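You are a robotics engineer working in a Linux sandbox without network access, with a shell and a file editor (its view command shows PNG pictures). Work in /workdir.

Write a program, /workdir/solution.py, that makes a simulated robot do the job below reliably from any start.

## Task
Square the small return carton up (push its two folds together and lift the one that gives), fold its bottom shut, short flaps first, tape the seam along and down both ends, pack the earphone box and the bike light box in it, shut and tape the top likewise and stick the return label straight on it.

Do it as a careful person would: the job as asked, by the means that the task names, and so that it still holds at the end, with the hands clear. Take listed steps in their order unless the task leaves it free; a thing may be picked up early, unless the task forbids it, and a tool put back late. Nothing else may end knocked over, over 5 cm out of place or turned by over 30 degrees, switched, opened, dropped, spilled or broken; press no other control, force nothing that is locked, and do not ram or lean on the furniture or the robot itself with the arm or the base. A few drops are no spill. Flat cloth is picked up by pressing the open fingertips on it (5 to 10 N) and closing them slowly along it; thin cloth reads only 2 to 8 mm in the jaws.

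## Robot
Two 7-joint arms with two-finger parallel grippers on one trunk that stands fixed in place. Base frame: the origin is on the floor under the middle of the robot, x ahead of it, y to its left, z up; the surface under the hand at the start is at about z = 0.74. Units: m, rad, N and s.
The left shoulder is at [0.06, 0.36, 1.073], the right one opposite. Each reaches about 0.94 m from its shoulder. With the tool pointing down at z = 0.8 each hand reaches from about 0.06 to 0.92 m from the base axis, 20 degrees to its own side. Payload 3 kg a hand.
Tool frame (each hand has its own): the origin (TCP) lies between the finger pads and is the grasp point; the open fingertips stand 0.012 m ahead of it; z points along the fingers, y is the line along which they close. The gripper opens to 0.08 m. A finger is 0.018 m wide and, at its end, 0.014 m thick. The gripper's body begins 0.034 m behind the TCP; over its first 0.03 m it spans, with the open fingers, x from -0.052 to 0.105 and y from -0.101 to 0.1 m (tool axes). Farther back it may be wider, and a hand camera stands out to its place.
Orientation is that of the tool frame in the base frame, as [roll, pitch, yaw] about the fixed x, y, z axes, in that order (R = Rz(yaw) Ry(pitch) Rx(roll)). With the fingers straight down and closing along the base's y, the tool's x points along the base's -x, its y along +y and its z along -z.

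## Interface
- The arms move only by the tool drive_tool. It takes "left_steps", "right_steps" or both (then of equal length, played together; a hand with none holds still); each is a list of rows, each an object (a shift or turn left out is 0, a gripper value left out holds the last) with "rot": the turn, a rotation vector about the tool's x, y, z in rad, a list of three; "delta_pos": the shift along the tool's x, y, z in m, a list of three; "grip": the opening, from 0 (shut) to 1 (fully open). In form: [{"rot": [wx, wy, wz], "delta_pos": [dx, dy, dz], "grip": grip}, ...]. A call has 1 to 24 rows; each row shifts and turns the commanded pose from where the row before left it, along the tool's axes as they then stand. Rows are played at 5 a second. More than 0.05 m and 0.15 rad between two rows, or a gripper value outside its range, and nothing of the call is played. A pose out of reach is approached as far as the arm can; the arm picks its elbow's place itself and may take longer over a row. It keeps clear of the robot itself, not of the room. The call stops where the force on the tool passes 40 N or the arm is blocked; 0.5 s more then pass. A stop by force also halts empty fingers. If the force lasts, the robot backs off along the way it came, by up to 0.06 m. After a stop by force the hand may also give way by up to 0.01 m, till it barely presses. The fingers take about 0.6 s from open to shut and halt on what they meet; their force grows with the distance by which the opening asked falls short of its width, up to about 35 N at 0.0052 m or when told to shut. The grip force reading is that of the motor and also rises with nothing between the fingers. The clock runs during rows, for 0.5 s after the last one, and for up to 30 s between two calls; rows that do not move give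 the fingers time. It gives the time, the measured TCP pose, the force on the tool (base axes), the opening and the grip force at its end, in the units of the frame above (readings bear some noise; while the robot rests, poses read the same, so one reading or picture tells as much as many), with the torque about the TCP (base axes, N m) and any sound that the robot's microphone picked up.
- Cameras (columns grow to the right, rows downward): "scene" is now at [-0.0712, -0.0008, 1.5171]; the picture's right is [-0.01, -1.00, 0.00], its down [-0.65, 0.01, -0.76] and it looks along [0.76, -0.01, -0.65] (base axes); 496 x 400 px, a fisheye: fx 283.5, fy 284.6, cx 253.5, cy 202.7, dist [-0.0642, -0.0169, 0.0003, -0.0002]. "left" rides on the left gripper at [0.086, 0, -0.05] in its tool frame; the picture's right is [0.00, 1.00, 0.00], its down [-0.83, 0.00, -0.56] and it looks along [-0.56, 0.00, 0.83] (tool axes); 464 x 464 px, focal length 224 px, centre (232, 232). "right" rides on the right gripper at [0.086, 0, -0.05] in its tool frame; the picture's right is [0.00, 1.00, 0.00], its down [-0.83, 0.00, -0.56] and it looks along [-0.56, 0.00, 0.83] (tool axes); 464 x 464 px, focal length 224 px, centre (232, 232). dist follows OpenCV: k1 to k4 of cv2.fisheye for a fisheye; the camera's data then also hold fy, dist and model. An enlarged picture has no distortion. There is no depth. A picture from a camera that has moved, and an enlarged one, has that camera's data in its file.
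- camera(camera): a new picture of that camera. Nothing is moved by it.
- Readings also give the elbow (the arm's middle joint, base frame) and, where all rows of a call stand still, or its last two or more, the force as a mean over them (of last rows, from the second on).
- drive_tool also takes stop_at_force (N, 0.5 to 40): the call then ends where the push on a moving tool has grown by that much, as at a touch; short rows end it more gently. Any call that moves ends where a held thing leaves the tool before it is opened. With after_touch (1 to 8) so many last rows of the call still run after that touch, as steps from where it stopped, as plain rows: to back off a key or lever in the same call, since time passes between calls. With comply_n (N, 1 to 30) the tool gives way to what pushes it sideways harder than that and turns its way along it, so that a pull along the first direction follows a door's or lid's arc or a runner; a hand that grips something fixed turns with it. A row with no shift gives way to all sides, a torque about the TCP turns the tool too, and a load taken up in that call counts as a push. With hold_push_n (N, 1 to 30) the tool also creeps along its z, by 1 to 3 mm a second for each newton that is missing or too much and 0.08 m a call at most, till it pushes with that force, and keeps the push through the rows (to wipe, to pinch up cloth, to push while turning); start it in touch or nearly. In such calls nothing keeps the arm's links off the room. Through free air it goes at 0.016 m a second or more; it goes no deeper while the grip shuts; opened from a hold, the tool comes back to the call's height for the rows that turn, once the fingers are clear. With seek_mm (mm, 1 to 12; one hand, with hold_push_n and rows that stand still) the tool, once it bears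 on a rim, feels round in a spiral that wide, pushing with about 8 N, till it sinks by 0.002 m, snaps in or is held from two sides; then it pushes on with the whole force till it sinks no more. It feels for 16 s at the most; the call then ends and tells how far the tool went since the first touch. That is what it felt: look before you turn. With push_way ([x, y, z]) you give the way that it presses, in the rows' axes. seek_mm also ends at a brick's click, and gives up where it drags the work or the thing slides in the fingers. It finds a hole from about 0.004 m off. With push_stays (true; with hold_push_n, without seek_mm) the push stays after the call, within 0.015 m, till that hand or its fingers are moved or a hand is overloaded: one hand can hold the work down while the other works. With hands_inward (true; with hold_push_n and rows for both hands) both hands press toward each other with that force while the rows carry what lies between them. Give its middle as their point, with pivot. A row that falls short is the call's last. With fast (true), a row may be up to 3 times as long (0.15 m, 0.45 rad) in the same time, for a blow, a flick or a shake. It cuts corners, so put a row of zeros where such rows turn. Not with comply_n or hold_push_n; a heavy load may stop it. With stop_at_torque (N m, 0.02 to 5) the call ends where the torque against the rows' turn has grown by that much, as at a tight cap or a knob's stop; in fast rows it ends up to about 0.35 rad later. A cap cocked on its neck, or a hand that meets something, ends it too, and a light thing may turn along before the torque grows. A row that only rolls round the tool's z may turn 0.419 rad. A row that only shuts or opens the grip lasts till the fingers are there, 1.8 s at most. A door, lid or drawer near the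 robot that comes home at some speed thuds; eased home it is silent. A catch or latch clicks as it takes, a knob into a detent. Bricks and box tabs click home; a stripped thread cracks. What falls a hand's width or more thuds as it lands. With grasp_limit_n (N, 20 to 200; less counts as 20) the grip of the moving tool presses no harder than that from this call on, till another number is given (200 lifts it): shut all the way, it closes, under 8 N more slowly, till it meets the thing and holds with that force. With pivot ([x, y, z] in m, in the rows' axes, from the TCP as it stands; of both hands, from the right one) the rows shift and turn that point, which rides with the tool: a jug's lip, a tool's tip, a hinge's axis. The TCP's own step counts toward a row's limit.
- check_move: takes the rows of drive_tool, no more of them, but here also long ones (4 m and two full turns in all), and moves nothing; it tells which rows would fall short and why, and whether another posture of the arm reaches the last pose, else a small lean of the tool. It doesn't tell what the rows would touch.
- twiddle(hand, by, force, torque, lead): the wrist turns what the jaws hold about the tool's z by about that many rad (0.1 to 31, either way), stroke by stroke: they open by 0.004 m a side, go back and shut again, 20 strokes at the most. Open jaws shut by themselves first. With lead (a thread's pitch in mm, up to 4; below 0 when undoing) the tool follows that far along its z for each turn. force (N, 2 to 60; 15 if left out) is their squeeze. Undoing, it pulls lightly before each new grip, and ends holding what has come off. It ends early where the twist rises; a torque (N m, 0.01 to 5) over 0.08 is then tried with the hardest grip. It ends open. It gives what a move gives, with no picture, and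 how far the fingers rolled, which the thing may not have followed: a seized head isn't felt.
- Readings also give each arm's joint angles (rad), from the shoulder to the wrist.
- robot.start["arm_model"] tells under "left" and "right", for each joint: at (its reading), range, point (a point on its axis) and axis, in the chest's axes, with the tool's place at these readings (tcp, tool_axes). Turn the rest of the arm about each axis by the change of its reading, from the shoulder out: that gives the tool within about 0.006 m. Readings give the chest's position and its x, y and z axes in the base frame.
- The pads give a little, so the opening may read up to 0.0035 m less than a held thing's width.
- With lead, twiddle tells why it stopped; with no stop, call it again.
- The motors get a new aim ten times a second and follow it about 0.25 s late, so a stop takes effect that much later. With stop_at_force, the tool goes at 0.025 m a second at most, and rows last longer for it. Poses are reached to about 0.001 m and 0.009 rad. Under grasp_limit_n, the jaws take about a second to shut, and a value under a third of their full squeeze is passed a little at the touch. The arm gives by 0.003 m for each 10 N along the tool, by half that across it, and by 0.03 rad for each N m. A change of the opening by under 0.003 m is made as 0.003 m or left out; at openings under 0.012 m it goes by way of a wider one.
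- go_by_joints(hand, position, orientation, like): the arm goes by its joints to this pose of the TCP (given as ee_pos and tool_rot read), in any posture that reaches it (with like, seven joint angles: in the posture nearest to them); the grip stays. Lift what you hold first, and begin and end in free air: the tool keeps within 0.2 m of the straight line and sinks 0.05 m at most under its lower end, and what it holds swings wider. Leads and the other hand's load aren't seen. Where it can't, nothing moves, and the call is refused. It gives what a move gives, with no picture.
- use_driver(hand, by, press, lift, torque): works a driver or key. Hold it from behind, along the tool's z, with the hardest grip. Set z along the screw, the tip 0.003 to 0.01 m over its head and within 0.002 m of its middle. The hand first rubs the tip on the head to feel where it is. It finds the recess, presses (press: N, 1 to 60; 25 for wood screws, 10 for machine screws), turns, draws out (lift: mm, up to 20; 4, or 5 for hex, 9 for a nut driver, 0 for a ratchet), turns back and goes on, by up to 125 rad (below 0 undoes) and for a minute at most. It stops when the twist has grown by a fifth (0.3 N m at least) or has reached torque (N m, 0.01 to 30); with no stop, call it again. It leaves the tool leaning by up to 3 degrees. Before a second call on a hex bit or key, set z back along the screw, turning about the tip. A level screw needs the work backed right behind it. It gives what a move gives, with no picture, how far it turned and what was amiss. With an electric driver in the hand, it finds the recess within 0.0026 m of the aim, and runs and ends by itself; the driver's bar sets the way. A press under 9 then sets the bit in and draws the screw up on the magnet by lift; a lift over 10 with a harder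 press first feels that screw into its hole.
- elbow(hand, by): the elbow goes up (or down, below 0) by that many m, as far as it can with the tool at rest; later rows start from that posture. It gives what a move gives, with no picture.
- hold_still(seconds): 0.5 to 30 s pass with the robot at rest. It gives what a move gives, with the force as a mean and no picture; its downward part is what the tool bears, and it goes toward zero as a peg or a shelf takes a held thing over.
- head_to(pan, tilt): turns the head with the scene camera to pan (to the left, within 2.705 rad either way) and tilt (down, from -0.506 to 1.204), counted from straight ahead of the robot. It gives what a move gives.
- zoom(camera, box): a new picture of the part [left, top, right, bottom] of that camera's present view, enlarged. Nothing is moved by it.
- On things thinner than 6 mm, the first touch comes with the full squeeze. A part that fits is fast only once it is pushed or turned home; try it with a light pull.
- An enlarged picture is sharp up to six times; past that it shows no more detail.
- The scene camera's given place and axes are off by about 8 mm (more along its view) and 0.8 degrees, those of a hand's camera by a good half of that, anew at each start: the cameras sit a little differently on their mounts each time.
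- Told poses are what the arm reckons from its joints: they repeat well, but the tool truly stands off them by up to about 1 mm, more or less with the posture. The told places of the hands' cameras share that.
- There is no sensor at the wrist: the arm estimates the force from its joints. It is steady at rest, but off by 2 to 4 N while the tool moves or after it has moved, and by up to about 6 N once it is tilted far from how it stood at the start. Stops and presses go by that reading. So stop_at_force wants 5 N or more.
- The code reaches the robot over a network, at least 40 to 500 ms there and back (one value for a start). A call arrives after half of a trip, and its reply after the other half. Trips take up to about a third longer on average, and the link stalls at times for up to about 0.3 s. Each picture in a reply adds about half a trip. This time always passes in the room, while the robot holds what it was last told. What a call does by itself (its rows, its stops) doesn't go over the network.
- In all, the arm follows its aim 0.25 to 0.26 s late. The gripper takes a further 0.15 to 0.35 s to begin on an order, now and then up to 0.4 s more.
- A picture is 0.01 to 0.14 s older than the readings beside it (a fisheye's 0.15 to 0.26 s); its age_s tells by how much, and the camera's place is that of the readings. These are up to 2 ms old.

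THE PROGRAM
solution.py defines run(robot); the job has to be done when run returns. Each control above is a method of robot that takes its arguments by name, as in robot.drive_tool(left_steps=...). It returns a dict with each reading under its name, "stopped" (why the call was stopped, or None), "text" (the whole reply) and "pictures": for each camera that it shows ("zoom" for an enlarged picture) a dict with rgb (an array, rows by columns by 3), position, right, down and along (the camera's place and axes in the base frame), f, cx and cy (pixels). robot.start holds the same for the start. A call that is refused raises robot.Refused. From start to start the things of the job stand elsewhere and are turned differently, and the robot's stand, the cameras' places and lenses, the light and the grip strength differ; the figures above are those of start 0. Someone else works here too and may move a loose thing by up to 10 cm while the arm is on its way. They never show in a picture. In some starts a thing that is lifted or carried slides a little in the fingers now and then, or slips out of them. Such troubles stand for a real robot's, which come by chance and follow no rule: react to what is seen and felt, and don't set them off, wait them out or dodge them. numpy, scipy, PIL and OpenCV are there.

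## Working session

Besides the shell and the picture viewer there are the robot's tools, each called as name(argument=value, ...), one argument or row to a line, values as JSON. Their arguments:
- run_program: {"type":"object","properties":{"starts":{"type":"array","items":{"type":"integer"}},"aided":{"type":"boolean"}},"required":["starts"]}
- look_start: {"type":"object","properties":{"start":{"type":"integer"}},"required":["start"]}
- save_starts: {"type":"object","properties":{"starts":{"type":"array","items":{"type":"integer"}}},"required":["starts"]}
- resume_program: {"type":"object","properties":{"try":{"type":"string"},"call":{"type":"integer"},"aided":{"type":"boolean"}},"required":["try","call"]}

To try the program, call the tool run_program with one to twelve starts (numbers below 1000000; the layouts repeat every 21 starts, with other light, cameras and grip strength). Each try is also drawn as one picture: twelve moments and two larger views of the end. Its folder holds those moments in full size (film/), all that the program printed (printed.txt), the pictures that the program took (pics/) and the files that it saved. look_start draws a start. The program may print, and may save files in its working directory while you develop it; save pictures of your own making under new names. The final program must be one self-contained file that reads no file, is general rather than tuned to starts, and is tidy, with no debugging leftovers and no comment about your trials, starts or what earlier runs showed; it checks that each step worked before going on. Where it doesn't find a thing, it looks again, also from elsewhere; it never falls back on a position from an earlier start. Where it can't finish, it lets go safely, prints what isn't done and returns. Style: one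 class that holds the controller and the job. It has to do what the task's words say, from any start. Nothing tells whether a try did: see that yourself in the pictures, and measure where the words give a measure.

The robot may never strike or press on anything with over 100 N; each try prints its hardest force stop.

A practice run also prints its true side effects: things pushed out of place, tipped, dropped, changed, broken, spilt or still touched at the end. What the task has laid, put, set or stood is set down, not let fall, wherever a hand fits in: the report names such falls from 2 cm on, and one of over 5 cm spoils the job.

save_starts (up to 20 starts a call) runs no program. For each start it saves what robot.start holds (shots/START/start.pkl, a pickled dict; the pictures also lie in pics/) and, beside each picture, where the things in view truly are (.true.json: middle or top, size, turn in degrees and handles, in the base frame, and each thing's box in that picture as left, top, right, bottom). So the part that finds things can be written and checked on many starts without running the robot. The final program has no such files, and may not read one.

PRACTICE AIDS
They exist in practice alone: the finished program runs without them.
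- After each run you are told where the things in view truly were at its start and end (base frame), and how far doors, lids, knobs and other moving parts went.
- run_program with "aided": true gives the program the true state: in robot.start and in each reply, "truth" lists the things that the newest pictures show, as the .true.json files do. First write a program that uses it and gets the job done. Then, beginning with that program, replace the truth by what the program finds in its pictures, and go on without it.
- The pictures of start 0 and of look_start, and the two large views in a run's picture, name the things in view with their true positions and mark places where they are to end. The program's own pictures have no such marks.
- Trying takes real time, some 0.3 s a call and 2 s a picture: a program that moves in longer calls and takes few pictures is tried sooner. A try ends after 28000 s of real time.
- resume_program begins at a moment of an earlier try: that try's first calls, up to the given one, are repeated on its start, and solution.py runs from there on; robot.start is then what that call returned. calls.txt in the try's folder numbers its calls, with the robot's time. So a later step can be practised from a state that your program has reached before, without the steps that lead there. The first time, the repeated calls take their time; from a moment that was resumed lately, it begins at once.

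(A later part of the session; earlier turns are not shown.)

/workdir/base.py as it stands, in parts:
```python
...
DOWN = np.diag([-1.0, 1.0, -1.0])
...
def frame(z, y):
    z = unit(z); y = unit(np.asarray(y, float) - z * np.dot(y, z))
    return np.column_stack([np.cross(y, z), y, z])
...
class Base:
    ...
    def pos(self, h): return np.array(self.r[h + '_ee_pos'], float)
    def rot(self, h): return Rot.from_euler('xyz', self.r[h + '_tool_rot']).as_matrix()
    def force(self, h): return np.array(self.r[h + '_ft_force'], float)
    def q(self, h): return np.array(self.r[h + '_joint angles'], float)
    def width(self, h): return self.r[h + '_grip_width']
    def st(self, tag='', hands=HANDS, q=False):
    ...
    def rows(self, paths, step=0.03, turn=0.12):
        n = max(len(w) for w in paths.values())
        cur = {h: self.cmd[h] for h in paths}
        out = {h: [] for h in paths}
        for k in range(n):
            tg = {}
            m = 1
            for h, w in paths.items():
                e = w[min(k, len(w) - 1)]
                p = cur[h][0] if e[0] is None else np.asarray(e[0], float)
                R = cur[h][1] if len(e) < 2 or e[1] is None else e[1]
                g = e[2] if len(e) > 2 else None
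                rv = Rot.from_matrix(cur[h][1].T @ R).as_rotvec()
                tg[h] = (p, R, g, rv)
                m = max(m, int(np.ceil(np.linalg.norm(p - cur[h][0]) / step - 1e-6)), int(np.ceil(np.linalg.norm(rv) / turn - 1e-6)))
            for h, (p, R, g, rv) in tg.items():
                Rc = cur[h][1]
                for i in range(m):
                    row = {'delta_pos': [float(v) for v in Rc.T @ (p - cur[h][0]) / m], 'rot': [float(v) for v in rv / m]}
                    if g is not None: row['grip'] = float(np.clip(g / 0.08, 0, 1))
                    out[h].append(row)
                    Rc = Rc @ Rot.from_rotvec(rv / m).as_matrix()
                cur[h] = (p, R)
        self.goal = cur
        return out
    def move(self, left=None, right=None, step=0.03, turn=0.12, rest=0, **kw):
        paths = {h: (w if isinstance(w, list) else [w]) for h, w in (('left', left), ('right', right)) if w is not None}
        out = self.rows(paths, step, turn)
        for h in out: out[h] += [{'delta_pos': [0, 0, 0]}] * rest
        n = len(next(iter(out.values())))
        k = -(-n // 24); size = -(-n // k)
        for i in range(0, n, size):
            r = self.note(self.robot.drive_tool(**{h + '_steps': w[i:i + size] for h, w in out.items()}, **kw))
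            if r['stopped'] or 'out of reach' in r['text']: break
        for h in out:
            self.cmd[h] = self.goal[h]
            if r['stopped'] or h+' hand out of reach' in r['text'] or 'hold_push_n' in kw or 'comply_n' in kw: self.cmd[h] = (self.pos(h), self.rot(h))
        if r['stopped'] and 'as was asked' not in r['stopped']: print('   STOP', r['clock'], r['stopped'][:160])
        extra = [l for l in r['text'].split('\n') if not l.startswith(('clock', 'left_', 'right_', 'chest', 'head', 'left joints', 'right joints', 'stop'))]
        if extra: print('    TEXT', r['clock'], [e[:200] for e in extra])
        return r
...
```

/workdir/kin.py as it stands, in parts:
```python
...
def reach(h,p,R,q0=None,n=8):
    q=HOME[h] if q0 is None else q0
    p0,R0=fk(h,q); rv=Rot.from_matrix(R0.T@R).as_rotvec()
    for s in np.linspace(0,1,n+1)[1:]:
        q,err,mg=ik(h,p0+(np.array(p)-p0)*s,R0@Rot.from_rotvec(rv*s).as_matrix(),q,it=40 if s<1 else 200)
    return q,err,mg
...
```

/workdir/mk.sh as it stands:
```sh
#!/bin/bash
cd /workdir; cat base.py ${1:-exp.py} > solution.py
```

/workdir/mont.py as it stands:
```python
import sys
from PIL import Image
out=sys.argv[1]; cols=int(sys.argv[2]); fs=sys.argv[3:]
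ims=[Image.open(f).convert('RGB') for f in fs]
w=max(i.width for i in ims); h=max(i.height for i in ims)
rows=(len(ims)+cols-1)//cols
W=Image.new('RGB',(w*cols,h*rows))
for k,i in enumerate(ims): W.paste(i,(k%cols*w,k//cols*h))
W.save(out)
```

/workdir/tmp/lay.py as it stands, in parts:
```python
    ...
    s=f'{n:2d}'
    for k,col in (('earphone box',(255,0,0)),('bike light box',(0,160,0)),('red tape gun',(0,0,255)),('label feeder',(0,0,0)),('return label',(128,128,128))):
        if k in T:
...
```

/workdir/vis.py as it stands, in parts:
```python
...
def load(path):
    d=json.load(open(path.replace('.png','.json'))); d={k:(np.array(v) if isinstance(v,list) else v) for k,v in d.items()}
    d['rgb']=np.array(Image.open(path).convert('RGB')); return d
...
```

```bash
cd /workdir
cat > job.py <<'E'
"""Builds, packs, tapes and labels the small return carton with two arms."""
import numpy as np
import cv2
from scipy.spatial.transform import Rotation

HANDS = ('left', 'right')
SIDE = {'left': 1, 'right': -1}
HOME = {'left': [0.04, -0.46, 0.0, 2.4, 0.0, 1.0, 0.03], 'right': [0.13, -0.29, 0.0, 2.4, 0.0, 1.0, 0.13]}
TABLE = 0.74
HALF_L, HALF_W, WALL, FLAP, CARD = 0.11, 0.075, 0.096, 0.076, 0.0035
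RIM_UPSIDE_DOWN = TABLE + FLAP + WALL
RIM_UPRIGHT = TABLE + CARD + WALL
TIP = 0.012
BOXES = {'earphone box': (0.054, 0.088, 0.034), 'bike light box': (0.046, 0.115, 0.040)}
ROLLER = np.array([-0.191, -0.0345, -0.002])
ROLLER_R = 0.011


def vec(*values):
    return np.array(values, float)


def sin(degrees):
    return np.sin(np.radians(degrees))


def cos(degrees):
    return np.cos(np.radians(degrees))


def rx(degrees):
    return Rotation.from_euler('x', degrees, degrees=True).as_matrix()


def ry(degrees):
    return Rotation.from_euler('y', degrees, degrees=True).as_matrix()


def rz(degrees):
    return Rotation.from_euler('z', degrees, degrees=True).as_matrix()


def wrap(angle, period=360.0, middle=0.0):
    return (angle - middle + period / 2) % period - period / 2 + middle


def down(camera_side, tilt=0.0):
    """Fingers down, the hand camera toward an azimuth and raised by a tilt."""
    return rz(camera_side) @ np.diag([1.0, -1.0, -1.0]) @ ry(tilt)


def up(height):
    return vec(0, 0, height)


class Trouble(Exception):
    """A step did not work."""


class Place:
    """A frame on the table: a point and a turn about the vertical."""

    def __init__(self, x, y, yaw, z=0.0):
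        self.origin, self.yaw, self.axes = vec(x, y, z), yaw, rz(yaw)

    def point(self, p):
        return self.origin + np.asarray(p, float) @ self.axes.T

    def local(self, p):
        return (np.asarray(p, float) - self.origin) @ self.axes

    def pose(self, p, axes, opening=None):
        return self.point(p), self.axes @ axes, opening


class Job:
    def __init__(self, robot):
        self.robot = robot
        self.now = robot.start
        self.aim = {hand: (self.position(hand), self.axes(hand)) for hand in HANDS}
        self.heard = ''
        self.boxes = {}
        self.flat = self.carton = self.gun = self.label = None
        self.rim = RIM_UPSIDE_DOWN
        self.long_flaps = 0.0

    # ---------------------------------------------------------------- motion

    def position(self, hand):
        return np.array(self.now[hand + '_ee_pos'], float)

    def axes(self, hand):
        return Rotation.from_euler('xyz', self.now[hand + '_tool_rot']).as_matrix()

    def force(self, hand):
        return np.array(self.now.get(hand + '_mean force') or self.now[hand + '_ft_force'], float)

    def opening(self, hand):
        return self.now[hand + '_grip_width']

    def note(self, reply):
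        self.now = reply
        self.heard += ' '.join(line for line in reply['text'].splitlines() if line.startswith('heard'))
        return reply

    def resync(self, hand):
        self.aim[hand] = (self.position(hand), self.axes(hand))

    def plan(self, paths, step, turn):
        """Cuts way points (position, axes, opening) into rows; also gives the aim after each row."""
        rows, aims = {hand: [] for hand in paths}, {hand: [] for hand in paths}
        last = {hand: self.aim[hand] for hand in paths}
        for k in range(max(len(path) for path in paths.values())):
            legs, count = {}, 1
            for hand, path in paths.items():
                p, axes, opening = (tuple(path[min(k, len(path) - 1)]) + (None, None))[:3]
                shift = (last[hand][0] if p is None else p) - last[hand][0]
                spin = np.zeros(3) if axes is None else Rotation.from_matrix(last[hand][1].T @ axes).as_rotvec()
                legs[hand] = shift, spin, opening
                count = max(count, int(np.ceil(max(np.linalg.norm(shift) / step, np.linalg.norm(spin) / turn) - 1e-6)))
            for hand, (shift, spin, opening) in legs.items():
                for _ in range(count):
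                    p, axes = last[hand]
                    row = {'delta_pos': (axes.T @ shift / count).tolist(), 'rot': (spin / count).tolist()}
                    if opening is not None:
                        row['grip'] = float(np.clip(opening / 0.08, 0, 1))
                    last[hand] = p + shift / count, axes @ Rotation.from_rotvec(spin / count).as_matrix()
                    rows[hand].append(row)
                    aims[hand].append(last[hand])
        return rows, aims

    def move(self, left=None, right=None, step=0.04, turn=0.14, rest=0, **options):
        """Moves one hand or both through way points. A row that falls short is made up for once."""
        paths = {hand: way if isinstance(way, list) else [way]
                 for hand, way in zip(HANDS, (left, right)) if way is not None}
        rows, aims = self.plan(paths, step, turn)
        for hand in paths:
            rows[hand] += [{'delta_pos': [0.0, 0.0, 0.0]}] * rest
            aims[hand] += aims[hand][-1:] * rest
        total = len(next(iter(rows.values())))
        size = -(-total // -(-total // 24))
        for first in range(0, total, size):
            steps = {hand + '_steps': rows[hand][first:first + size] for hand in paths}
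            reply = self.note(self.robot.drive_tool(**steps, **options))
            short = [hand for hand in paths if hand + ' hand out of reach' in reply['text']]
            for hand in paths:
                self.aim[hand] = aims[hand][min(first + size, total) - 1]
                if reply['stopped'] or hand in short:
                    self.resync(hand)
            if reply['stopped']:
                raise Trouble(reply['stopped'])
            if short:
                miss = max(np.linalg.norm(self.position(hand) - aims[hand][-1][0]) for hand in short)
                if miss > 0.01:
                    raise Trouble('the %s hand cannot reach its aim' % short[0])
                return

    def go(self, hand, *ways, **options):
        self.move(**{hand: list(ways)}, **options)

    def shift(self, hand, by, **options):
        self.go(hand, (self.aim[hand][0] + by,), **options)

    def jump(self, hand, pose, like):
        """Goes to a pose by the joints, in the posture nearest to the given one."""
        turn = Rotation.from_matrix(pose[1] @ ry(1e-3)).as_euler('xyz')
        reply = self.note(self.robot.go_by_joints(hand=hand, position=pose[0].tolist(),
                                                  orientation=turn.tolist(), like=list(like)))
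        self.resync(hand)
        if reply['stopped']:
            raise Trouble(reply['stopped'])

    def grip(self, hand, opening, limit=None):
        options = {} if limit is None else {'grasp_limit_n': limit}
        self.note(self.robot.drive_tool(**{hand + '_steps': [{'grip': opening / 0.08}]}, **options))

    def wait(self, seconds):
        self.note(self.robot.hold_still(seconds=seconds))

    @staticmethod
    def parked(hand, camera_side=180):
        return vec(0.5, 0.3 * SIDE[hand], 1.16), down(camera_side)

    def park(self, *hands):
        """Takes hands straight up and then out of the head camera's view of the table."""
        paths = {}
        for hand in hands:
            p = self.aim[hand][0]
            paths[hand] = [(vec(p[0], p[1], max(p[2], self.rim + 0.11)),), self.parked(hand)]
        self.move(**paths)

    # ---------------------------------------------------------------- boxes

    def box_grip(self, name, tilt):
        """The grip on a box from above, leaning as far as the reach needs; and the lean along the box."""
        box = self.boxes[name]
        away = box.origin[:2] - vec(0.06, 0.36)
        bearing = np.degrees(np.arctan2(away[1], away[0]))
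        side = wrap(box.yaw, 180, bearing + 72)
        if tilt is None:
            lean = np.clip((np.linalg.norm(away) - 0.765) / 0.0042, 0, 28)
            tilt, across, depth = lean * cos(side - bearing), lean * sin(side - bearing), 0.008
        else:
            across, depth = 0.0, -0.001
        return box.point(up(TABLE + BOXES[name][2] - depth)), down(side, tilt) @ rx(-across), tilt

    def take_box(self, name, tilt=None):
        p, axes, tilt = self.box_grip(name, tilt)
        self.go('left', (vec(0.6, 0.36, 1.0), down(100), 0.08), (p - 0.1 * axes[:, 2] * vec(1, 1, 0) + up(0.1), axes))
        self.go('left', (p - 0.045 * axes[:, 2], axes), (p, axes), step=0.02, rest=1)
        self.grip('left', 0.0, limit=20)
        if abs(self.opening('left') - BOXES[name][0]) > 0.006:
            raise Trouble('the %s is not in the hand' % name)
        return p[2], tilt

    def clear_work_area(self):
        """Sets the two boxes down to the left of where the carton is built, within easy reach."""
        row = max(0.445, self.squaring_place().origin[1] + 0.33)
        for name in sorted(BOXES, key=lambda n: self.boxes[n].origin[0]):
            box = self.boxes[name]
            if box.origin[1] > row - 0.03 and box.origin[0] < 0.79:
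                continue
            others = [b.origin for n, b in self.boxes.items() if n != name]
            spots = [vec(x, row, 0) for x in (0.63, 0.76, 0.695, 0.80)]
            spot = next((s for s in spots if np.linalg.norm(s - others[0]) > 0.125),
                        max(spots, key=lambda s: np.linalg.norm(s - others[0])))
            height, tilt = self.take_box(name)
            self.shift('left', up(0.06) - 0.06 * self.aim['left'][1][:, 2] * vec(1, 1, 0), step=0.02)
            self.go('left', (spot + up(height + 0.06), down(90, tilt)))
            self.go('left', (spot + up(height + 0.001),), step=0.015, rest=1)
            self.grip('left', 0.08)
            self.shift('left', up(0.1))
            self.boxes[name] = Place(spot[0], spot[1], 90)
            self.report('staged ' + name)
        self.park('left')

    # ---------------------------------------------------------------- squaring

    def squaring_place(self):
        return Place(0.655, max(0.035, self.gun.origin[1] + 0.32), 0)

    def work_place(self):
        y = np.clip(self.gun.origin[1] + 0.205, 0.0, 0.09)
        return Place(0.64 - 0.15 * y, y, -18)

    def slide_flat(self):
        """Presses on the flat carton with both hands and slides it square in front of the robot."""
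        start, goal = self.flat, self.squaring_place()

        def hands(share, height, side_first=0.0):
            x, y, _ = start.origin + (goal.origin - start.origin) * vec(share, max(share, side_first), 0)
            place = Place(x, y, start.yaw + (goal.yaw - start.yaw) * share)
            return {hand: (place.point(vec(0, 0.125 * SIDE[hand], TABLE + 2 * CARD + TIP + height)),
                           down(90 * SIDE[hand]), 0.0) for hand in HANDS}

        self.move(**hands(0, 0.12))
        self.move(**hands(0, 0.015))
        self.move(**hands(0, -0.002), step=0.005, rest=2)
        self.report('pressing')
        ways = [hands(0, -0.002, 0.7 if goal.origin[1] > start.origin[1] else 0.0)]
        ways += [hands(k, -0.002, 0.7 if goal.origin[1] > start.origin[1] else 0.0) for k in np.linspace(0.2, 1, 5)]
        self.move(**{hand: [way[hand] for way in ways] for hand in HANDS}, step=0.012, rest=1)
        self.move(**hands(1, 0.06), step=0.02)
        self.flat = goal

    def square_up(self):
        """Pushes the two folds together, lifts the right one and bends the tube past square till it stays."""
        x, y, _ = self.flat.origin
        tube = min(y + HALF_W, 0.11)
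        squeeze = 0.018

        def base(angle):
            return y + HALF_W + (tube - y - HALF_W) * np.clip((angle - 25) / 50, 0, 1)

        def right(angle, gap=0.0, height=0.0):
            hinge = vec(x, base(angle) - HALF_L - 2 * HALF_W * cos(angle), TABLE + CARD + 2 * HALF_W * sin(angle))
            return hinge + vec(0, -0.007 - gap, 0.0115 + height), down(-90, -5), 0.055

        def left(angle, gap=0.0, height=0.0):
            lean = np.interp(angle, [0, 30, 85], [8, 16, 38])
            edge = vec(x, base(angle) + HALF_L + 0.0025 + gap, TABLE + height + np.interp(angle, [0, 40, 85], [0.003, 0.006, 0.028]))
            axes = down(90, -lean)
            return edge - axes @ vec(-0.009, 0, TIP), axes, 0.055

        def push(angle):
            return -np.interp(angle, [0, 8, 30, 50], [squeeze, squeeze, 0.004, 0.0]) / 2

        self.move(left=left(2, 0.012, 0.06), right=right(2, 0.012, 0.06))
        self.move(left=left(2, 0.012), right=right(2, 0.012), step=0.02, rest=1)
        self.move(left=[left(2), left(2, push(2))], right=[right(2), right(2, push(2))], step=0.002, rest=1)
        self.report('squeezed')
        for angles in ([3, 4, 5, 6, 8, 10, 12, 15, 18], range(21, 52, 3), range(54, 85, 3)):
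            self.move(left=[left(a, push(a)) for a in angles], right=[right(a, push(a)) for a in angles], rest=2)
            self.report('opened to %d' % angles[-1])
        self.move(right=right(86, 0.002, -0.002), step=0.003, rest=1)
        self.move(left=[left(85, 0.04, 0.02), left(85, 0.12, 0.2)])
        self.move(left=self.parked('left'))
        self.move(right=[right(a, np.interp(a, [110, 134], [0.002, 0.008]), -0.001) for a in range(90, 135, 4)], rest=2)
        self.report('overbent')
        self.wait(20)
        self.move(right=[right(a, np.interp(a, [110, 134], [0.002, 0.008]), -0.001) for a in range(130, 89, -4)])
        self.move(right=right(90, 0.002, 0.012), step=0.004)
        self.shift('right', vec(-0.02, -0.03, 0.1))
        self.carton = Place(x, tube, -90)
        self.report('squared')

    def stand_up(self):
        """Takes the lying tube by its upper flap, stands it bottom up and turns it to the work place."""
        start, goal = self.carton.origin, self.work_place()
        axes = down(-90, 0) @ rx(90)
        half_height = FLAP + WALL / 2
        grasp = vec(-half_height + 0.019, 0, HALF_W + CARD / 2)

        def held(x, y, pitch, turn, lift, opening=None):
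            middle = vec(x, y, TABLE + half_height * sin(pitch) + (HALF_W + CARD) * cos(pitch) + lift)
            spin = rz(turn) @ ry(pitch)
            return middle + spin @ grasp, spin @ axes, opening

        self.go('right', (vec(0.5, -0.05, 1.08), None, 0.05))
        self.jump('right', held(start[0] - 0.055, start[1], 0, 0, 0.12), [1.32, 0.72, -0.35, 1.93, -1.95, 1.14, 1.19])
        self.go('right', held(start[0] - 0.055, start[1], 0, 0, 0))
        self.go('right', held(start[0], start[1], 0, 0, 0), step=0.015, rest=1)
        self.grip('right', 0.0, limit=30)
        self.report('pinched')
        if abs(self.opening('right') - CARD) > 0.0025:
            raise Trouble('the flap is not between the fingers')
        y = max(0.06, goal.origin[1] + 0.02)
        path = [held(start[0] + (0.6 - start[0]) * a / 90, start[1] + (y - start[1]) * a / 90, a, 0,
                     np.interp(a, [0, 10, 30, 90], [0, 0.01, 0.025, 0.02])) for a in range(0, 91, 10)]
        turn = goal.yaw - 90
        path += [held(0.6 + (goal.origin[0] - 0.6) * k, y + (goal.origin[1] - y) * k, 90, turn * k, 0.02)
                 for k in np.linspace(0.1, 1, 10)]
        self.go('right', *path, step=0.02, turn=0.1, rest=1)
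        self.report('carried')
        self.go('right', held(*goal.origin[:2], 90, turn, 0.0), step=0.005, rest=2)
        self.grip('right', 0.04)
        self.shift('right', up(0.06), step=0.02)
        self.carton, self.rim, self.long_flaps = goal, RIM_UPSIDE_DOWN, 0.0
        self.park('right')

    # ---------------------------------------------------------------- folding

    def at(self, x, y, z, axes, opening=None):
        """A pose given along the seam, across it and above the hinges of the long flaps."""
        return self.carton.pose(vec(x, y, self.rim + z), axes, opening)

    def fold_short_flaps(self):
        """Pushes both short flaps in at once, past level, till their creases keep the fold."""
        def both(ways):
            return {'left': [self.at(-HALF_L - out, 0, tip + TIP - 0.004, down(-90, 6), width) for out, tip, width in ways],
                    'right': [self.at(HALF_L + out, 0, tip + TIP - 0.004, down(-90, -15), width) for out, tip, width in ways]}

        self.move(**both([(0.04, 0.12, 0.012)]))
        self.move(**both([(0.045, 0.046, 0.012)]), step=0.02)
        self.move(**both([(0.045 - 0.019 * k, 0.046, 0.012 + 0.068 * k) for k in np.linspace(0, 1, 12)]), rest=2)
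        self.report('short flaps pushed')
        self.move(**both([(0.026, 0.02, 0.08), (0.024, 0.0, 0.08)]), step=0.005, rest=2)
        self.report('short flaps level')
        self.move(**both([(0.024, -0.012, 0.08)]), step=0.004, rest=2)
        self.report('short flaps in')
        self.wait(7)
        self.report('short flaps held')
        self.move(**both([(0.024, 0.03, 0.08)]), step=0.012)
        self.move(**both([(0.024, 0.12, 0.08)]))
        self.report('short flaps free')

    def fold_long_flaps(self):
        """The left hand holds the short flaps while the right turns one long flap in; then it sweeps the other."""
        def pinch(angle, x, lift=0.0, opening=None):
            turn = rx(-angle)
            p = vec(x, -HALF_W, lift) + turn @ vec(0, -CARD / 2, 0.052)
            return self.at(*p, turn @ down(0, 90), opening)

        def hold(tip):
            return self.at(0, -0.013, tip + 0.0145, down(-90, 25), 0.08)

        def sweep(angle, gap=0.0, lift=0.0):
            r = np.interp(angle, [0, 90], [0.056, 0.035])
            y = HALF_W - r * sin(angle) + (CARD + gap) * cos(angle) - 0.04
            y = max(y, HALF_W - FLAP * sin(angle) + CARD + gap - 0.04) if angle < 0 else y
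            return self.at(-0.005, y, r * cos(angle) + (CARD + gap) * sin(angle) + TIP + lift, down(180), 0.08)

        first = self.long_flaps
        self.move(left=hold(0.12), right=(self.carton.point(vec(-0.1, -0.25, 1.08)), down(200), 0.05))
        self.jump('right', pinch(first, -0.19, 0.06), [1.15, 0.33, -0.3, 2.33, -1.88, 1.31, -0.43])
        self.move(left=hold(0.03), right=pinch(first, -0.16), step=0.025)
        self.move(left=hold(-0.001), right=pinch(first, -0.098), step=0.01, rest=1)
        self.grip('right', 0.0, limit=200)
        self.report('holding')
        if abs(self.opening('right') - CARD) > 0.0025:
            raise Trouble('the long flap is not between the fingers')
        self.go('right', *[pinch(a, -0.098) for a in np.arange(first, 46, 4)], rest=1)
        self.report('rolled')
        p, axes, _ = hold(0)
        self.go('left', (p - 0.03 * axes[:, 2],), step=0.01)
        self.shift('left', up(0.1))
        self.move(left=sweep(first, 0.018, 0.07), right=pinch(65, -0.098))
        self.go('left', sweep(first, 0.018), step=0.025)
        self.go('left', *[sweep(a) for a in np.arange(first, 66, 5)], step=0.01, rest=1)
        self.report('swept')
        self.grip('right', 0.012)
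        self.go('right', pinch(65, -0.17), step=0.015)
        self.go('left', sweep(80), sweep(90, -0.008), step=0.004, rest=2)
        self.report('straddled')
        self.shift('right', vec(-0.04, -0.12, 0.08))
        self.jump('right', (vec(0.52, -0.3, 1.05), down(180)), HOME['right'])
        self.wait(2)
        self.shift('left', up(0.05), step=0.012)

    # ---------------------------------------------------------------- taping

    def gun_grip(self, lift=0.0, opening=None):
        return self.gun.pose(vec(-0.051, -0.017, TABLE + 0.029 + lift), down(180), opening)

    def roller(self, x, z, slant):
        """The right hand's pose with the gun's roller over the seam; slant leans the handle to the robot."""
        axes = ry(-slant) @ np.array([[0.0, 1, 0], [0, 0, 1], [1, 0, 0]])
        return self.at(*(vec(x, 0, z) - axes @ ROLLER), axes)

    def press_roller(self, spot, inward, push, give, depth):
        """Goes in from a depth till the roller bears with about this push; gives the depth."""
        for _ in range(10):
            x, z = vec(*spot[:2]) + depth * inward
            self.go('right', self.roller(x, z, spot[2]), step=0.004, rest=3)
            missing = push - self.roller_push(inward)
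            self.report('press %.4f %.1f' % (depth, push - missing), False)
            if missing < 1.5:
                return depth
            depth += min(0.8 * give * missing, 0.0045)
            if depth > 0.012 + give * push:
                break
        raise Trouble('the roller does not meet the carton')

    def roller_push(self, inward):
        return -((self.force('right') - self.gun_weight) @ self.carton.axes)[[0, 2]] @ inward

    def roll(self, spots, inward, push, give, depth):
        """Rolls along one face through spots (x, z, slant), keeping the push and listening for the tape."""
        depth = self.press_roller(spots[0], inward, push, give, depth)
        for start, end in zip(spots, spots[1:]):
            for _ in range(3):
                self.heard = ''
                self.go('right', self.roller(*(vec(*end[:2]) + depth * inward), end[2]), step=0.005, turn=0.05, rest=3)
                missing = push - self.roller_push(inward)
                self.report('roll %s %.4f %.1f %s' % (end, depth, push - missing, self.heard), False)
                if 'rip' in self.heard:
                    depth += np.clip(0.5 * give * missing, -0.003, 0.003)
                    break
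                self.go('right', self.roller(*(vec(*start[:2]) + (depth - give * push) * inward), start[2]), step=0.006)
                depth = self.press_roller(start, inward, push + 1, give, depth + give)
        return depth

    def tape_seam(self):
        """Lays one strip up the far end, along the seam and down the near end, and cuts it."""
        wall, top, tail = HALF_L + CARD + ROLLER_R, CARD + ROLLER_R, -0.062
        self.move(left=self.at(-0.04, 0, 0.05, down(180), 0.08), right=self.gun_grip(0.1, 0.05))
        self.move(left=self.at(-0.04, 0, TIP - 0.004, down(180)), right=self.gun_grip(0.03), step=0.008)
        self.go('right', self.gun_grip(), step=0.015, rest=1)
        self.grip('right', 0.0, limit=200)
        self.report('gun')
        if abs(self.opening('right') - 0.022) > 0.004:
            raise Trouble('the tape gun is not in the hand')
        self.go('right', self.gun_grip(0.12), step=0.02)
        over = self.roller(0.15, 0.04, -10)
        carry = [(vec(0.64, min(-0.29, self.gun.origin[1]), 1.12), down(180)),
                 (over[0] + self.carton.axes @ vec(-0.03, -0.12, 0.02), over[1])]
        self.go('right', *carry, over, step=0.03, turn=0.12)
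        self.go('right', self.roller(wall + 0.014, tail, -22), step=0.02, rest=3)
        self.gun_weight = self.force('right')
        self.report('behind')

        self.roll([(wall, z, -22) for z in (tail, -0.04, -0.02, 0.002)], vec(-1, 0), 6.5, 0.0017, 0.0)
        self.go('right', self.roller(wall, 0.004, -20), self.roller(wall - 0.003, top, -15),
                self.roller(HALF_L, top + 0.002, -10), step=0.004, turn=0.05)
        depth = self.roll([(x, top, -10) for x in (HALF_L, 0.075, 0.04)], vec(0, -1), 9, 0.0004, -0.002)
        self.report('far part')
        self.shift('left', up(0.03), step=0.01)
        self.go('left', self.at(-0.04, 0.17, 0.08, down(180)), self.at(0.06, 0.2, 0.08, down(90, -13)))
        depth = self.roll([(0.04, top, -10), (0.007, top, 0), (-0.027, top, 10), (-0.06, top, 10)], vec(0, -1), 9, 0.0004, depth)
        self.go('left', self.at(0.06, 0.065, 0.035, down(90, -13)))
        self.go('left', self.at(0.06, 0.065, 0.0075, down(90, -13)), step=0.006, rest=2)
        self.roll([(-0.06, top, 10), (-0.085, top, 10), (-HALF_L - 0.002, top, 15)], vec(0, -1), 9, 0.0004, depth)
        self.report('top')
        self.go('right', *[self.roller(-HALF_L - CARD - 0.013 * sin(a), CARD + 0.013 * cos(a), 15 + a * 0.7)
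                           for a in range(0, 91, 10)], step=0.005, turn=0.08)
        self.roll([(-wall, z, 78) for z in (0.0, -0.02, -0.04, tail)], vec(1, 0), 7, 0.0008, -0.001)
        self.report('near end')

        self.heard = ''
        for slant in (50, 42, 36, 31, 26):
            self.go('right', self.roller(-wall + 0.002, tail, slant), turn=0.06, rest=2)
            self.report('cut %d %s' % (slant, self.heard), False)
            if 'snap' in self.heard:
                break
        self.go('right', self.roller(-0.165, tail, slant), step=0.012)
        self.shift('left', up(0.04), step=0.015)
        self.move(left=[self.at(0.03, 0.25, 0.15, down(90, -13)), self.parked('left')],
                  right=[self.roller(-0.165, 0.05, 25), self.roller(-0.1, 0.07, 0)], step=0.03, turn=0.12)
        self.go('right', (self.roller(0.0, 0.07, 0)[0] + self.carton.axes @ vec(0, -0.15, 0),), carry[0],
                self.gun_grip(0.12), step=0.03, turn=0.12)
        self.go('right', self.gun_grip(0.02), step=0.02)
        self.go('right', self.gun_grip(), step=0.005, rest=1)
        self.grip('right', 0.05)
        self.park('right')

    # ---------------------------------------------------------------- turning over and packing

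    def turn_over(self):
        """Clamps the long walls between the fingertips of both hands and turns the carton end over end."""
        contact = 0.848
        offset = contact - (TABLE + FLAP + WALL / 2)
        start, goal = self.carton, self.work_place()

        def clamp(place, turn, middle, gap):
            slope = np.interp(turn, [0, 60, 120, 180], [12, 0, 0, -12])
            ways = {}
            for hand in HANDS:
                side = SIDE[hand]
                axes = down(90 * side, slope - 90)
                tip = vec(0, side * (HALF_W + CARD + gap + 0.009 * abs(sin(slope))), offset + 0.009 * np.sign(slope) * (1 - cos(slope)))
                ways[hand] = place.pose(up(middle) + ry(turn) @ (tip - TIP * axes[:, 2]), ry(turn) @ axes, 0.08)
            return ways

        def through(ways):
            return {hand: [way[hand] for way in ways] for hand in HANDS}

        low, high, squeeze = TABLE + FLAP + WALL / 2, 0.925, -0.005
        self.move(**{hand: self.at(0, 0.2 * SIDE[hand], 0.12, down(90 * SIDE[hand], -25), 0.08) for hand in HANDS})
        self.move(**through([clamp(start, 0, low + 0.13, 0.05), clamp(start, 0, low, 0.012)]))
        self.move(**clamp(start, 0, low, squeeze), step=0.003, rest=2)
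        self.report('clamped')
        self.move(**through([clamp(start, 0, low + 0.015, squeeze), clamp(goal, 0, high, squeeze)]), step=0.012, rest=2)
        self.report('lifted')
        self.move(**through([clamp(goal, a, high, squeeze) for a in range(5, 91, 5)]), rest=2)
        self.report('half turned')
        self.move(**through([clamp(goal, a, high, squeeze) for a in range(95, 181, 5)]), rest=2)
        self.report('turned')
        low = TABLE + CARD + WALL / 2
        self.move(**clamp(goal, 180, low + 0.015, squeeze), step=0.015)
        self.move(**clamp(goal, 180, low, squeeze), step=0.004, rest=2)
        self.report('set down')
        self.move(**clamp(goal, 180, low, 0.015), step=0.005)
        self.move(**through([clamp(goal, 180, low + 0.04, 0.03), clamp(goal, 180, 1.04, 0.1)]))
        for hand in HANDS:
            self.jump(hand, self.parked(hand), HOME[hand])
        self.carton, self.rim, self.long_flaps = goal, RIM_UPRIGHT, 0.0

    def spread_long_flaps(self):
        """Bends both long flaps outward so that a hand fits into the carton."""
        def both(angle, gap=0.0, lift=0.0):
            ways = {}
            for hand in HANDS:
                axes = down(90 * SIDE[hand], -25)
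                edge = vec(0, SIDE[hand] * (HALF_W + 0.058 * sin(angle) - gap), 0.058 * cos(angle) + lift)
                ways[hand] = self.at(*(edge - axes @ vec(0.009, 0, TIP)), axes, 0.05)
            return ways

        self.move(**both(0, 0.018, 0.08))
        self.move(**both(0, 0.018), step=0.02)
        ways = [both(a, np.interp(a, [0, 25], [0.008, 0])) for a in range(0, 56, 5)]
        self.move(**{hand: [way[hand] for way in ways] for hand in HANDS}, rest=2)
        self.report('spread')
        self.wait(6)
        self.move(**both(15, 0.01), step=0.01)
        self.move(**both(15, 0.01, 0.08))
        self.long_flaps = -28.0
        self.park(*HANDS)

    def pack(self, name, floor):
        """Takes a box and sets it down in the middle of the carton, on what lies there."""
        tilt = 16
        self.take_box(name, tilt)
        self.shift('left', up(0.05), step=0.02)
        inside = floor + BOXES[name][2] + 0.006 - self.rim
        self.go('left', (vec(*self.aim['left'][0][:2] * vec(0.5, 1) + vec(0.32, 0), 0.98), down(90, tilt)),
                self.at(0, 0.001, 0.14, down(90, tilt)), step=0.03)
        self.go('left', self.at(0, 0.001, 0.05, down(90, tilt)), step=0.02, rest=2)
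        self.report('entering')
        self.go('left', self.at(0, 0.001, inside, down(90, tilt)), step=0.008, rest=2)
        self.report('inside')
        self.grip('left', 0.075)
        self.go('left', self.at(0, 0.001, 0.13, down(90, tilt)), step=0.015)
        self.report('packed')
        return floor + BOXES[name][2]

    # ---------------------------------------------------------------- the job

    def report(self, what, look=True):
        pass

    def steps(self):
        def survey():
            self.park(*HANDS)
            self.find_things()

        def prepare():
            self.clear_work_area()
            self.find_flat()
            self.slide_flat()

        def square():
            self.find_flat()
            self.square_up()

        def stand():
            self.find_tube()
            self.stand_up()

        def short():
            self.find_carton()
            self.fold_short_flaps()

        def long():
            self.find_carton()
            self.fold_long_flaps()

        def tape():
            self.find_carton()
            self.find_gun()
            self.tape_seam()

        def turn():
            self.find_carton()
            self.turn_over()

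        def spread():
            self.find_carton()
            self.spread_long_flaps()

        def pack():
            floor = TABLE + CARD
            for name in BOXES:
                self.find_carton()
                self.find_box(name)
                floor = self.pack(name, floor)
            self.park('left')

        return [('survey', survey), ('prepare', prepare), ('square', square), ('stand', stand), ('short1', short),
                ('long1', long), ('tape1', tape), ('turn', turn), ('spread', spread), ('pack', pack),
                ('short2', short), ('long2', long), ('tape2', tape)]
E
cat > dev.py <<'E'


import pickle, traceback, time
from PIL import Image
np.set_printoptions(precision=4, suppress=True, linewidth=200)
FIRST, LAST = 'survey', 'short1'
STATE = None


class Spy:
    def __init__(self, robot, dev): self._r, self._d, self.start, self.Refused = robot, dev, robot.start, robot.Refused
    def __getattr__(self, name):
        f = getattr(self._r, name)
        def call(**kw):
            d = self._d; r = f(**kw); d.calls += 1
            for t in r.get('truth') or []:
                d.truth[t['name'].replace('small return carton ', '').replace('small return ', '')] = dict(t, call=d.calls)
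            if 'right_elbow' in r: d.elbow = min(d.elbow, r['right_elbow'][1])
            for l in r['text'].split('\n'):
                if 'reach' in l or 'stopped' in l or 'thud' in l or 'left the' in l: d.log('   !!', d.calls, l[:260])
            return r
        return call


class Dev(Job):
    def __init__(self, robot):
        self.calls, self.truth, self.elbow, self.out = 0, {}, 0, open('log.txt', 'w')
        super().__init__(Spy(robot, self))
    def log(self, *a): print(*a, file=self.out, flush=True)
    def seen(self, cams=('scene',)):
        c = self.calls
        for cam in cams: self.pic = self.robot.camera(camera=cam)['pictures'][cam]
        return {k: t for k, t in self.truth.items() if t['call'] > c}
    def true_carton(self, T):
        c = self.carton; rows = []; yaws = []
        for k, t in T.items():
            if k.endswith('flap'):
                p = c.local(t['pivot'])[:2]
                N = [vec(0, .075), vec(0, -.075)] if k.split()[0] in ('front', 'back') else [vec(.11, 0), vec(-.11, 0)]
                n = min(N, key=lambda n: np.linalg.norm(n - p)); rows.append((n, p))
                yaws.append(wrap(np.degrees(np.arctan2(t['axis'][1], t['axis'][0])) - c.yaw, 90))
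        if not rows: return None
        th = np.mean(yaws); R = rz(th)[:2, :2]
        d = np.mean([p - R @ n for n, p in rows], 0)
        o = c.point(vec(*d, 0)); return Place(o[0], o[1], c.yaw + th)
    def report(self, what, look=True):
        s = f"[{self.now['clock']:.0f} #{self.calls}] {what}:"
        A = self.carton.axes if self.carton is not None and self.carton.yaw > -60 else np.eye(3)
        for h in HANDS:
            s += f" {h[0]} e{((self.position(h) - self.aim[h][0]) @ A * 1000).round(1)} F{(self.force(h) @ A).round(0)} w{self.opening(h) * 1000:.1f}"
        if look:
            T = self.seen()
            s += ' | ' + ' '.join(f"{k[0]}{k.split()[1][0]}={t['now']:g}" for k, t in sorted(T.items()) if 'now' in t and abs(t['now']) > 2.5 and k not in ('back wall', 'right wall'))
            if self.carton is not None and self.carton.yaw > -60:
                c = self.true_carton(T)
                if c: s += f" | d{(self.carton.local(c.origin)[:2] * 1000).round(1)} {c.yaw - self.carton.yaw:.1f}"
            if 'inside' in T: s += f" in{T['inside'].get('top')}"
            if 'ack' in what or 'nside' in what or 'stag' in what: s += str([(T[k]['centre'], T[k]['yaw'], T[k]['tilt']) for k in BOXES if k in T])
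        self.log(s)
    def place(self, name, turn=0):
        t = self.truth[name]; return Place(t['centre'][0], t['centre'][1], t['yaw'] + turn)
    def find_things(self):
        self.seen(('scene', 'left', 'right'))
        for n in BOXES: self.boxes[n] = self.place(n, 90)
        self.gun = self.place('red tape gun'); self.label = self.place('return label', 90)
    def find_box(self, name): self.seen(('scene', 'left')); self.boxes[name] = self.place(name, 90)
    def find_gun(self): self.seen(('scene', 'right')); self.gun = self.place('red tape gun')
    def find_flat(self):
        self.seen(('scene', 'left', 'right')); t = max((self.truth[k] for k in ('left wall', 'back wall')), key=lambda t: t['call'])
        yaw = np.degrees(np.arctan2(-t['axis'][1], -t['axis'][0])); c = vec(*t['centre'][:2], 0) - rz(yaw) @ vec(0, 0.11 if 'left' in t['name'] else -0.075, 0)
        self.flat = Place(c[0], c[1], yaw); self.log('flat', c, yaw)
    def find_tube(self):
        self.seen(('scene', 'right')); t = self.truth['back wall']; self.log('tube', t['centre'], t['axis'], t['now'], self.carton.origin)
        self.carton = Place(t['centre'][0], t['centre'][1], -90)
    def find_carton(self):
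        c = self.true_carton(self.seen(('scene', 'left', 'right')))
        self.log('carton', c.origin, round(c.yaw, 1), 'moved', (self.carton.local(c.origin)[:2] * 1000).round(1)); self.carton = c
    def run(self):
        names = [n for n, _ in self.steps()]
        if FIRST != 'survey':
            st = pickle.loads(STATE)
            for k in ('flat', 'carton', 'gun', 'label'): setattr(self, k, st[k] and Place(*st[k]))
            self.boxes = {n: Place(*v) for n, v in st['boxes'].items()}
            self.rim, self.long_flaps = st['rim'], st['long_flaps']; self.calls = st['calls']
            self.aim = {h: (np.array(p), np.array(R)) for h, (p, R) in st['aim'].items()}
            self.wait(0.5)
        f = lambda p: p and (float(p.origin[0]), float(p.origin[1]), float(p.yaw))
        for n, step in self.steps()[names.index(FIRST):names.index(LAST) + 1]:
            self.log('=====', n, 'call', self.calls, 'clock', self.now['clock']); self.elbow = 0
            try: step()
            except Exception as e:
                self.log(traceback.format_exc()[-700:]); print('FAILED in', n, repr(e)[:200]); self.report('failed'); return
            self.wait(0.5)
            self.log('elbow', self.elbow, [np.round(self.now[h + '_joint angles'], 2) for h in HANDS])
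            st = dict({k: f(getattr(self, k)) for k in ('flat', 'carton', 'gun', 'label')}, boxes={k: f(v) for k, v in self.boxes.items()}, rim=self.rim, long_flaps=self.long_flaps, calls=self.calls, aim={h: (p.tolist(), R.tolist()) for h, (p, R) in self.aim.items()})
            pickle.dump(st, open(f'after_{n}.pkl', 'wb'))
        self.report('end')


def run(robot):
    Dev(robot).run()
E
cat > mk2.py <<'E'
import sys, pickle, re
first, last = sys.argv[1:3]
s = open('job.py').read() + open('dev.py').read().replace("FIRST, LAST = 'survey', 'short1'", f"FIRST, LAST = {first!r}, {last!r}")
if len(sys.argv) > 3:
    b = open(sys.argv[3], 'rb').read(); s = s.replace('STATE = None', 'STATE = %r' % b); print('resume at call', pickle.loads(b)['calls'])
open('solution.py', 'w').write(s); compile(s, 'solution.py', 'exec')
E
python3 mk2.py survey tape2; python3 - <<'E'
import pickle
S=pickle.load(open('/workdir/shots/0/start.pkl','rb')); print(list(S))
import sys; sys.path.insert(0,'/workdir')
import job as J, numpy as np
from base import frame, DOWN
np.set_printoptions(precision=3,suppress=True)
print(np.allclose(J.down(180),DOWN), np.allclose(J.down(-90)@J.rx(90),frame([1,0,0],[0,0,-1])), np.allclose(J.down(0,90),frame([1,0,0],[0,-1,0])))
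t=np.radians(25); print(np.allclose(J.down(-90,25),frame([0,-np.sin(t),-np.cos(t)],[-1,0,0])), np.allclose(J.down(90,-25),frame([0,-np.sin(t),-np.cos(t)],[1,0,0])))
print(J.down(90,0)@J.rx(-20))
E
```

```text
['stopped', 'text', 'clock', 'left_ee_pos', 'left_tool_rot', 'left_ft_force', 'left_torque', 'left_grip_width', 'left_finger_force', 'left_joint angles', 'left_elbow', 'right_ee_pos', 'right_tool_rot', 'right_ft_force', 'right_torque', 'right_grip_width', 'right_finger_force', 'right_joint angles', 'right_elbow', 'chest position', 'chest axes', 'head pan, tilt', 'pictures', 'arm_model']
True True True
True True
[[ 0.     0.94   0.342]
 [ 1.    -0.    -0.   ]
 [ 0.     0.342 -0.94 ]]
```

run_program(
  starts=[3,4],
  aided=true,
)

```text
start 3: the program ran to its end; ended at 3 s after 5 calls; force stops 0; side effects: none; picture: runs/041_start3/film.png
truly, at the start (base frame, m): earphone box middle [0.612, 0.407, 0.757], turned 27.0 degrees; small return carton inside top [0.653, 0.105, 0.818], turned -90.0 degrees; bike light box middle [0.892, 0.083, 0.76], turned -93.0 degrees; return label middle [0.738, -0.425, 0.815], turned -90.0 degrees; red tape gun middle [0.719, -0.262, 0.769], turned 0.0 degrees; small return carton back bottom flap middle [0.609, -0.045, 0.751], turned to 0.0 degrees (shut 90.0, open 0.0); small return carton back wall middle [0.695, -0.045, 0.751], turned to 178.0 degrees (shut 90.0, open 0.0); small return carton left bottom flap middle [0.613, 0.14, 0.748], turned to 0.0 degrees (shut 90.0, open 0.0); small return carton back top flap middle [0.781, -0.045, 0.751], turned to 0.0 degrees (shut 90.0, open 0.0); small return carton front bottom flap middle [0.609, 0.105, 0.742], turned to 0.0 degrees (shut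 90.0, open 0.0); label feeder middle [0.771, -0.425, 0.777], turned -90.0 degrees; small return carton left wall middle [0.695, 0.14, 0.748], turned to 2.0 degrees (shut 90.0, open 0.0); small return carton left top flap middle [0.777, 0.14, 0.748], turned to 0.0 degrees (shut 90.0, open 0.0); small return carton front top flap middle [0.781, 0.105, 0.742], turned to 0.0 degrees (shut 90.0, open 0.0)
truly, at the end (base frame, m): earphone box middle [0.612, 0.407, 0.757], turned 27.0 degrees; small return carton inside top [0.653, 0.105, 0.818], turned -90.0 degrees; bike light box middle [0.892, 0.083, 0.76], turned -93.0 degrees; return label middle [0.738, -0.425, 0.815], turned -90.0 degrees
truly, parts that move: small return carton back bottom flap turns from 90 (shut) to 0 (open) degrees: 0 at the start, 0 to 0 on the way, 0 at the end; small return carton back wall turns from 90 (shut) to 0 (open) degrees: 178 at the start, 178 to 178 on the way, 178 at the end; small return carton left bottom flap turns from 90 (shut) to 0 (open) degrees: 0 at the start, 0 to 0 on the way, 0 at the end; small return carton back top flap turns from 90 (shut) to 0 (open) degrees: 0 at the start, 0 to 0 on the way, 0 at the end; small return carton front bottom flap turns from 90 (shut) to 0 (open) degrees: 0 at the start, 0 to 0 on the way, 0 at the end; small return carton left wall turns from 90 (shut) to 0 (open) degrees: 2 at the start, 2 to 2 on the way, 2 at the end; small return carton left top flap turns from 90 (shut) to 0 (open) degrees: 0 at the start, 0 to 0 on the way, 0 at the end; small return carton front top flap turns from 90 (shut) to 0 (open) degrees: 0 at the start, 0 to 0 on the way, 0 at the end
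FAILED in survey KeyError('red tape gun')

start 4: the program ran to its end; ended at 3 s after 5 calls; force stops 0; side effects: none; picture: runs/041_start4/film.png
truly, at the start (base frame, m): small return carton middle [0.655, 0.216, 0.742], turned -69.0 degrees; earphone box middle [0.607, 0.414, 0.757], turned -32.0 degrees; small return carton inside top [0.615, 0.2, 0.818], turned -69.0 degrees; bike light box middle [0.798, 0.469, 0.76], turned -116.0 degrees; return label middle [0.718, -0.36, 0.815], turned -64.0 degrees; small return carton back bottom flap middle [0.629, 0.045, 0.751], turned to 0.0 degrees (shut 90.0, open 0.0); small return carton right bottom flap middle [0.646, 0.013, 0.744], turned to -0.0 degrees (shut 90.0, open 0.0); small return carton back wall middle [0.709, 0.076, 0.751], turned to 178.0 degrees (shut 90.0, open 0.0); red tape gun middle [0.738, -0.129, 0.769], turned -5.0 degrees; small return carton front bottom flap middle [0.574, 0.184, 0.742], turned to 0.0 degrees (shut 90.0, open 0.0); small return carton left bottom flap middle [0.565, 0.218, 0.748], turned to 0.0 degrees (shut 90.0, open 0.0); small return carton left wall middle [0.642, 0.248, 0.748], turned to 2.0 degrees (shut 90.0, open 0.0); small return carton back top flap middle [0.79, 0.108, 0.751], turned to 0.0 degrees (shut 90.0, open 0.0); label feeder middle [0.748, -0.346, 0.777], turned -64.0 degrees; small return carton left top flap middle [0.719, 0.278, 0.748], turned to 0.0 degrees (shut 90.0, open 0.0)
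truly, at the end (base frame, m): earphone box middle [0.607, 0.414, 0.757], turned -32.0 degrees; small return carton inside top [0.615, 0.2, 0.818], turned -69.0 degrees; bike light box middle [0.798, 0.469, 0.76], turned -116.0 degrees; return label middle [0.718, -0.36, 0.815], turned -64.0 degrees; small return carton left bottom flap middle [0.565, 0.218, 0.748], turned to 0.0 degrees (shut 90.0, open 0.0); small return carton left wall middle [0.642, 0.248, 0.748], turned to 2.0 degrees (shut 90.0, open 0.0); small return carton front bottom flap middle [0.574, 0.184, 0.742], turned to 0.0 degrees (shut 90.0, open 0.0)
truly, parts that move: small return carton back bottom flap turns from 90 (shut) to 0 (open) degrees: 0 at the start, 0 to 0 on the way, 0 at the end; small return carton right bottom flap turns from 90 (shut) to 0 (open) degrees: -0 at the start, -0 to -0 on the way, -0 at the end; small return carton back wall turns from 90 (shut) to 0 (open) degrees: 178 at the start, 178 to 178 on the way, 178 at the end; small return carton front bottom flap turns from 90 (shut) to 0 (open) degrees: 0 at the start, 0 to 0 on the way, 0 at the end; small return carton left bottom flap turns from 90 (shut) to 0 (open) degrees: 0 at the start, 0 to 0 on the way, 0 at the end; small return carton left wall turns from 90 (shut) to 0 (open) degrees: 2 at the start, 2 to 2 on the way, 2 at the end; small return carton back top flap turns from 90 (shut) to 0 (open) degrees: 0 at the start, 0 to 0 on the way, 0 at the end; small return carton left top flap turns from 90 (shut) to 0 (open) degrees: 0 at the start, 0 to 0 on the way, 0 at the end
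FAILED in survey KeyError('red tape gun')
```

```bash
cd /workdir; for d in runs/041*; do echo $d; cut -c1-230 $d/log.txt; done
```

```text
runs/041_start3
===== survey call 0 clock 0.0
Traceback (most recent call last):
  File "solution.py", line 730, in run
    try: step()
         ~~~~^^
  File "solution.py", line 594, in survey
    self.find_things()
    ~~~~~~~~~~~~~~~~^^
  File "solution.py", line 705, in find_things
    self.gun = self.place('red tape gun'); self.label = self.place('return label', 90)
               ~~~~~~~~~~^^^^^^^^^^^^^^^^
  File "solution.py", line 701, in place
    t = self.truth[name]; return Place(t['centre'][0], t['centre'][1], t['yaw'] + turn)
        ~~~~~~~~~~^^^^^^
KeyError: 'red tape gun'

[2 #4] failed: l e[-0.1 -0.2 -0.5] F[1. 0. 0.] w80.0 r e[-0.5  0.4 -0.3] F[-0.  2.  0.] w80.0 |  in[0.653, 0.105, 0.818]
runs/041_start4
===== survey call 0 clock 0.0
Traceback (most recent call last):
  File "solution.py", line 730, in run
    try: step()
         ~~~~^^
  File "solution.py", line 594, in survey
    self.find_things()
    ~~~~~~~~~~~~~~~~^^
  File "solution.py", line 705, in find_things
    self.gun = self.place('red tape gun'); self.label = self.place('return label', 90)
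               ~~~~~~~~~~^^^^^^^^^^^^^^^^
  File "solution.py", line 701, in place
    t = self.truth[name]; return Place(t['centre'][0], t['centre'][1], t['yaw'] + turn)
        ~~~~~~~~~~^^^^^^
KeyError: 'red tape gun'

[2 #4] failed: l e[ 0.3 -0.3 -0.7] F[ 1.  1. -0.] w80.1 r e[-0.3  0.1  0.1] F[ 2. -0. -1.] w80.1 |  in[0.615, 0.2, 0.818]
```

```bash
cd /workdir; ls runs/041_start3/pics; python3 mont.py tmp/m.png 3 runs/041_start3/pics/00[2-4]*.png
```

```text
000_left.json
000_left.png
000_right.json
000_right.png
000_scene.json
000_scene.png
002_scene.json
002_scene.png
003_left.json
003_left.png
004_right.json
004_right.png
005_scene.json
005_scene.png
```

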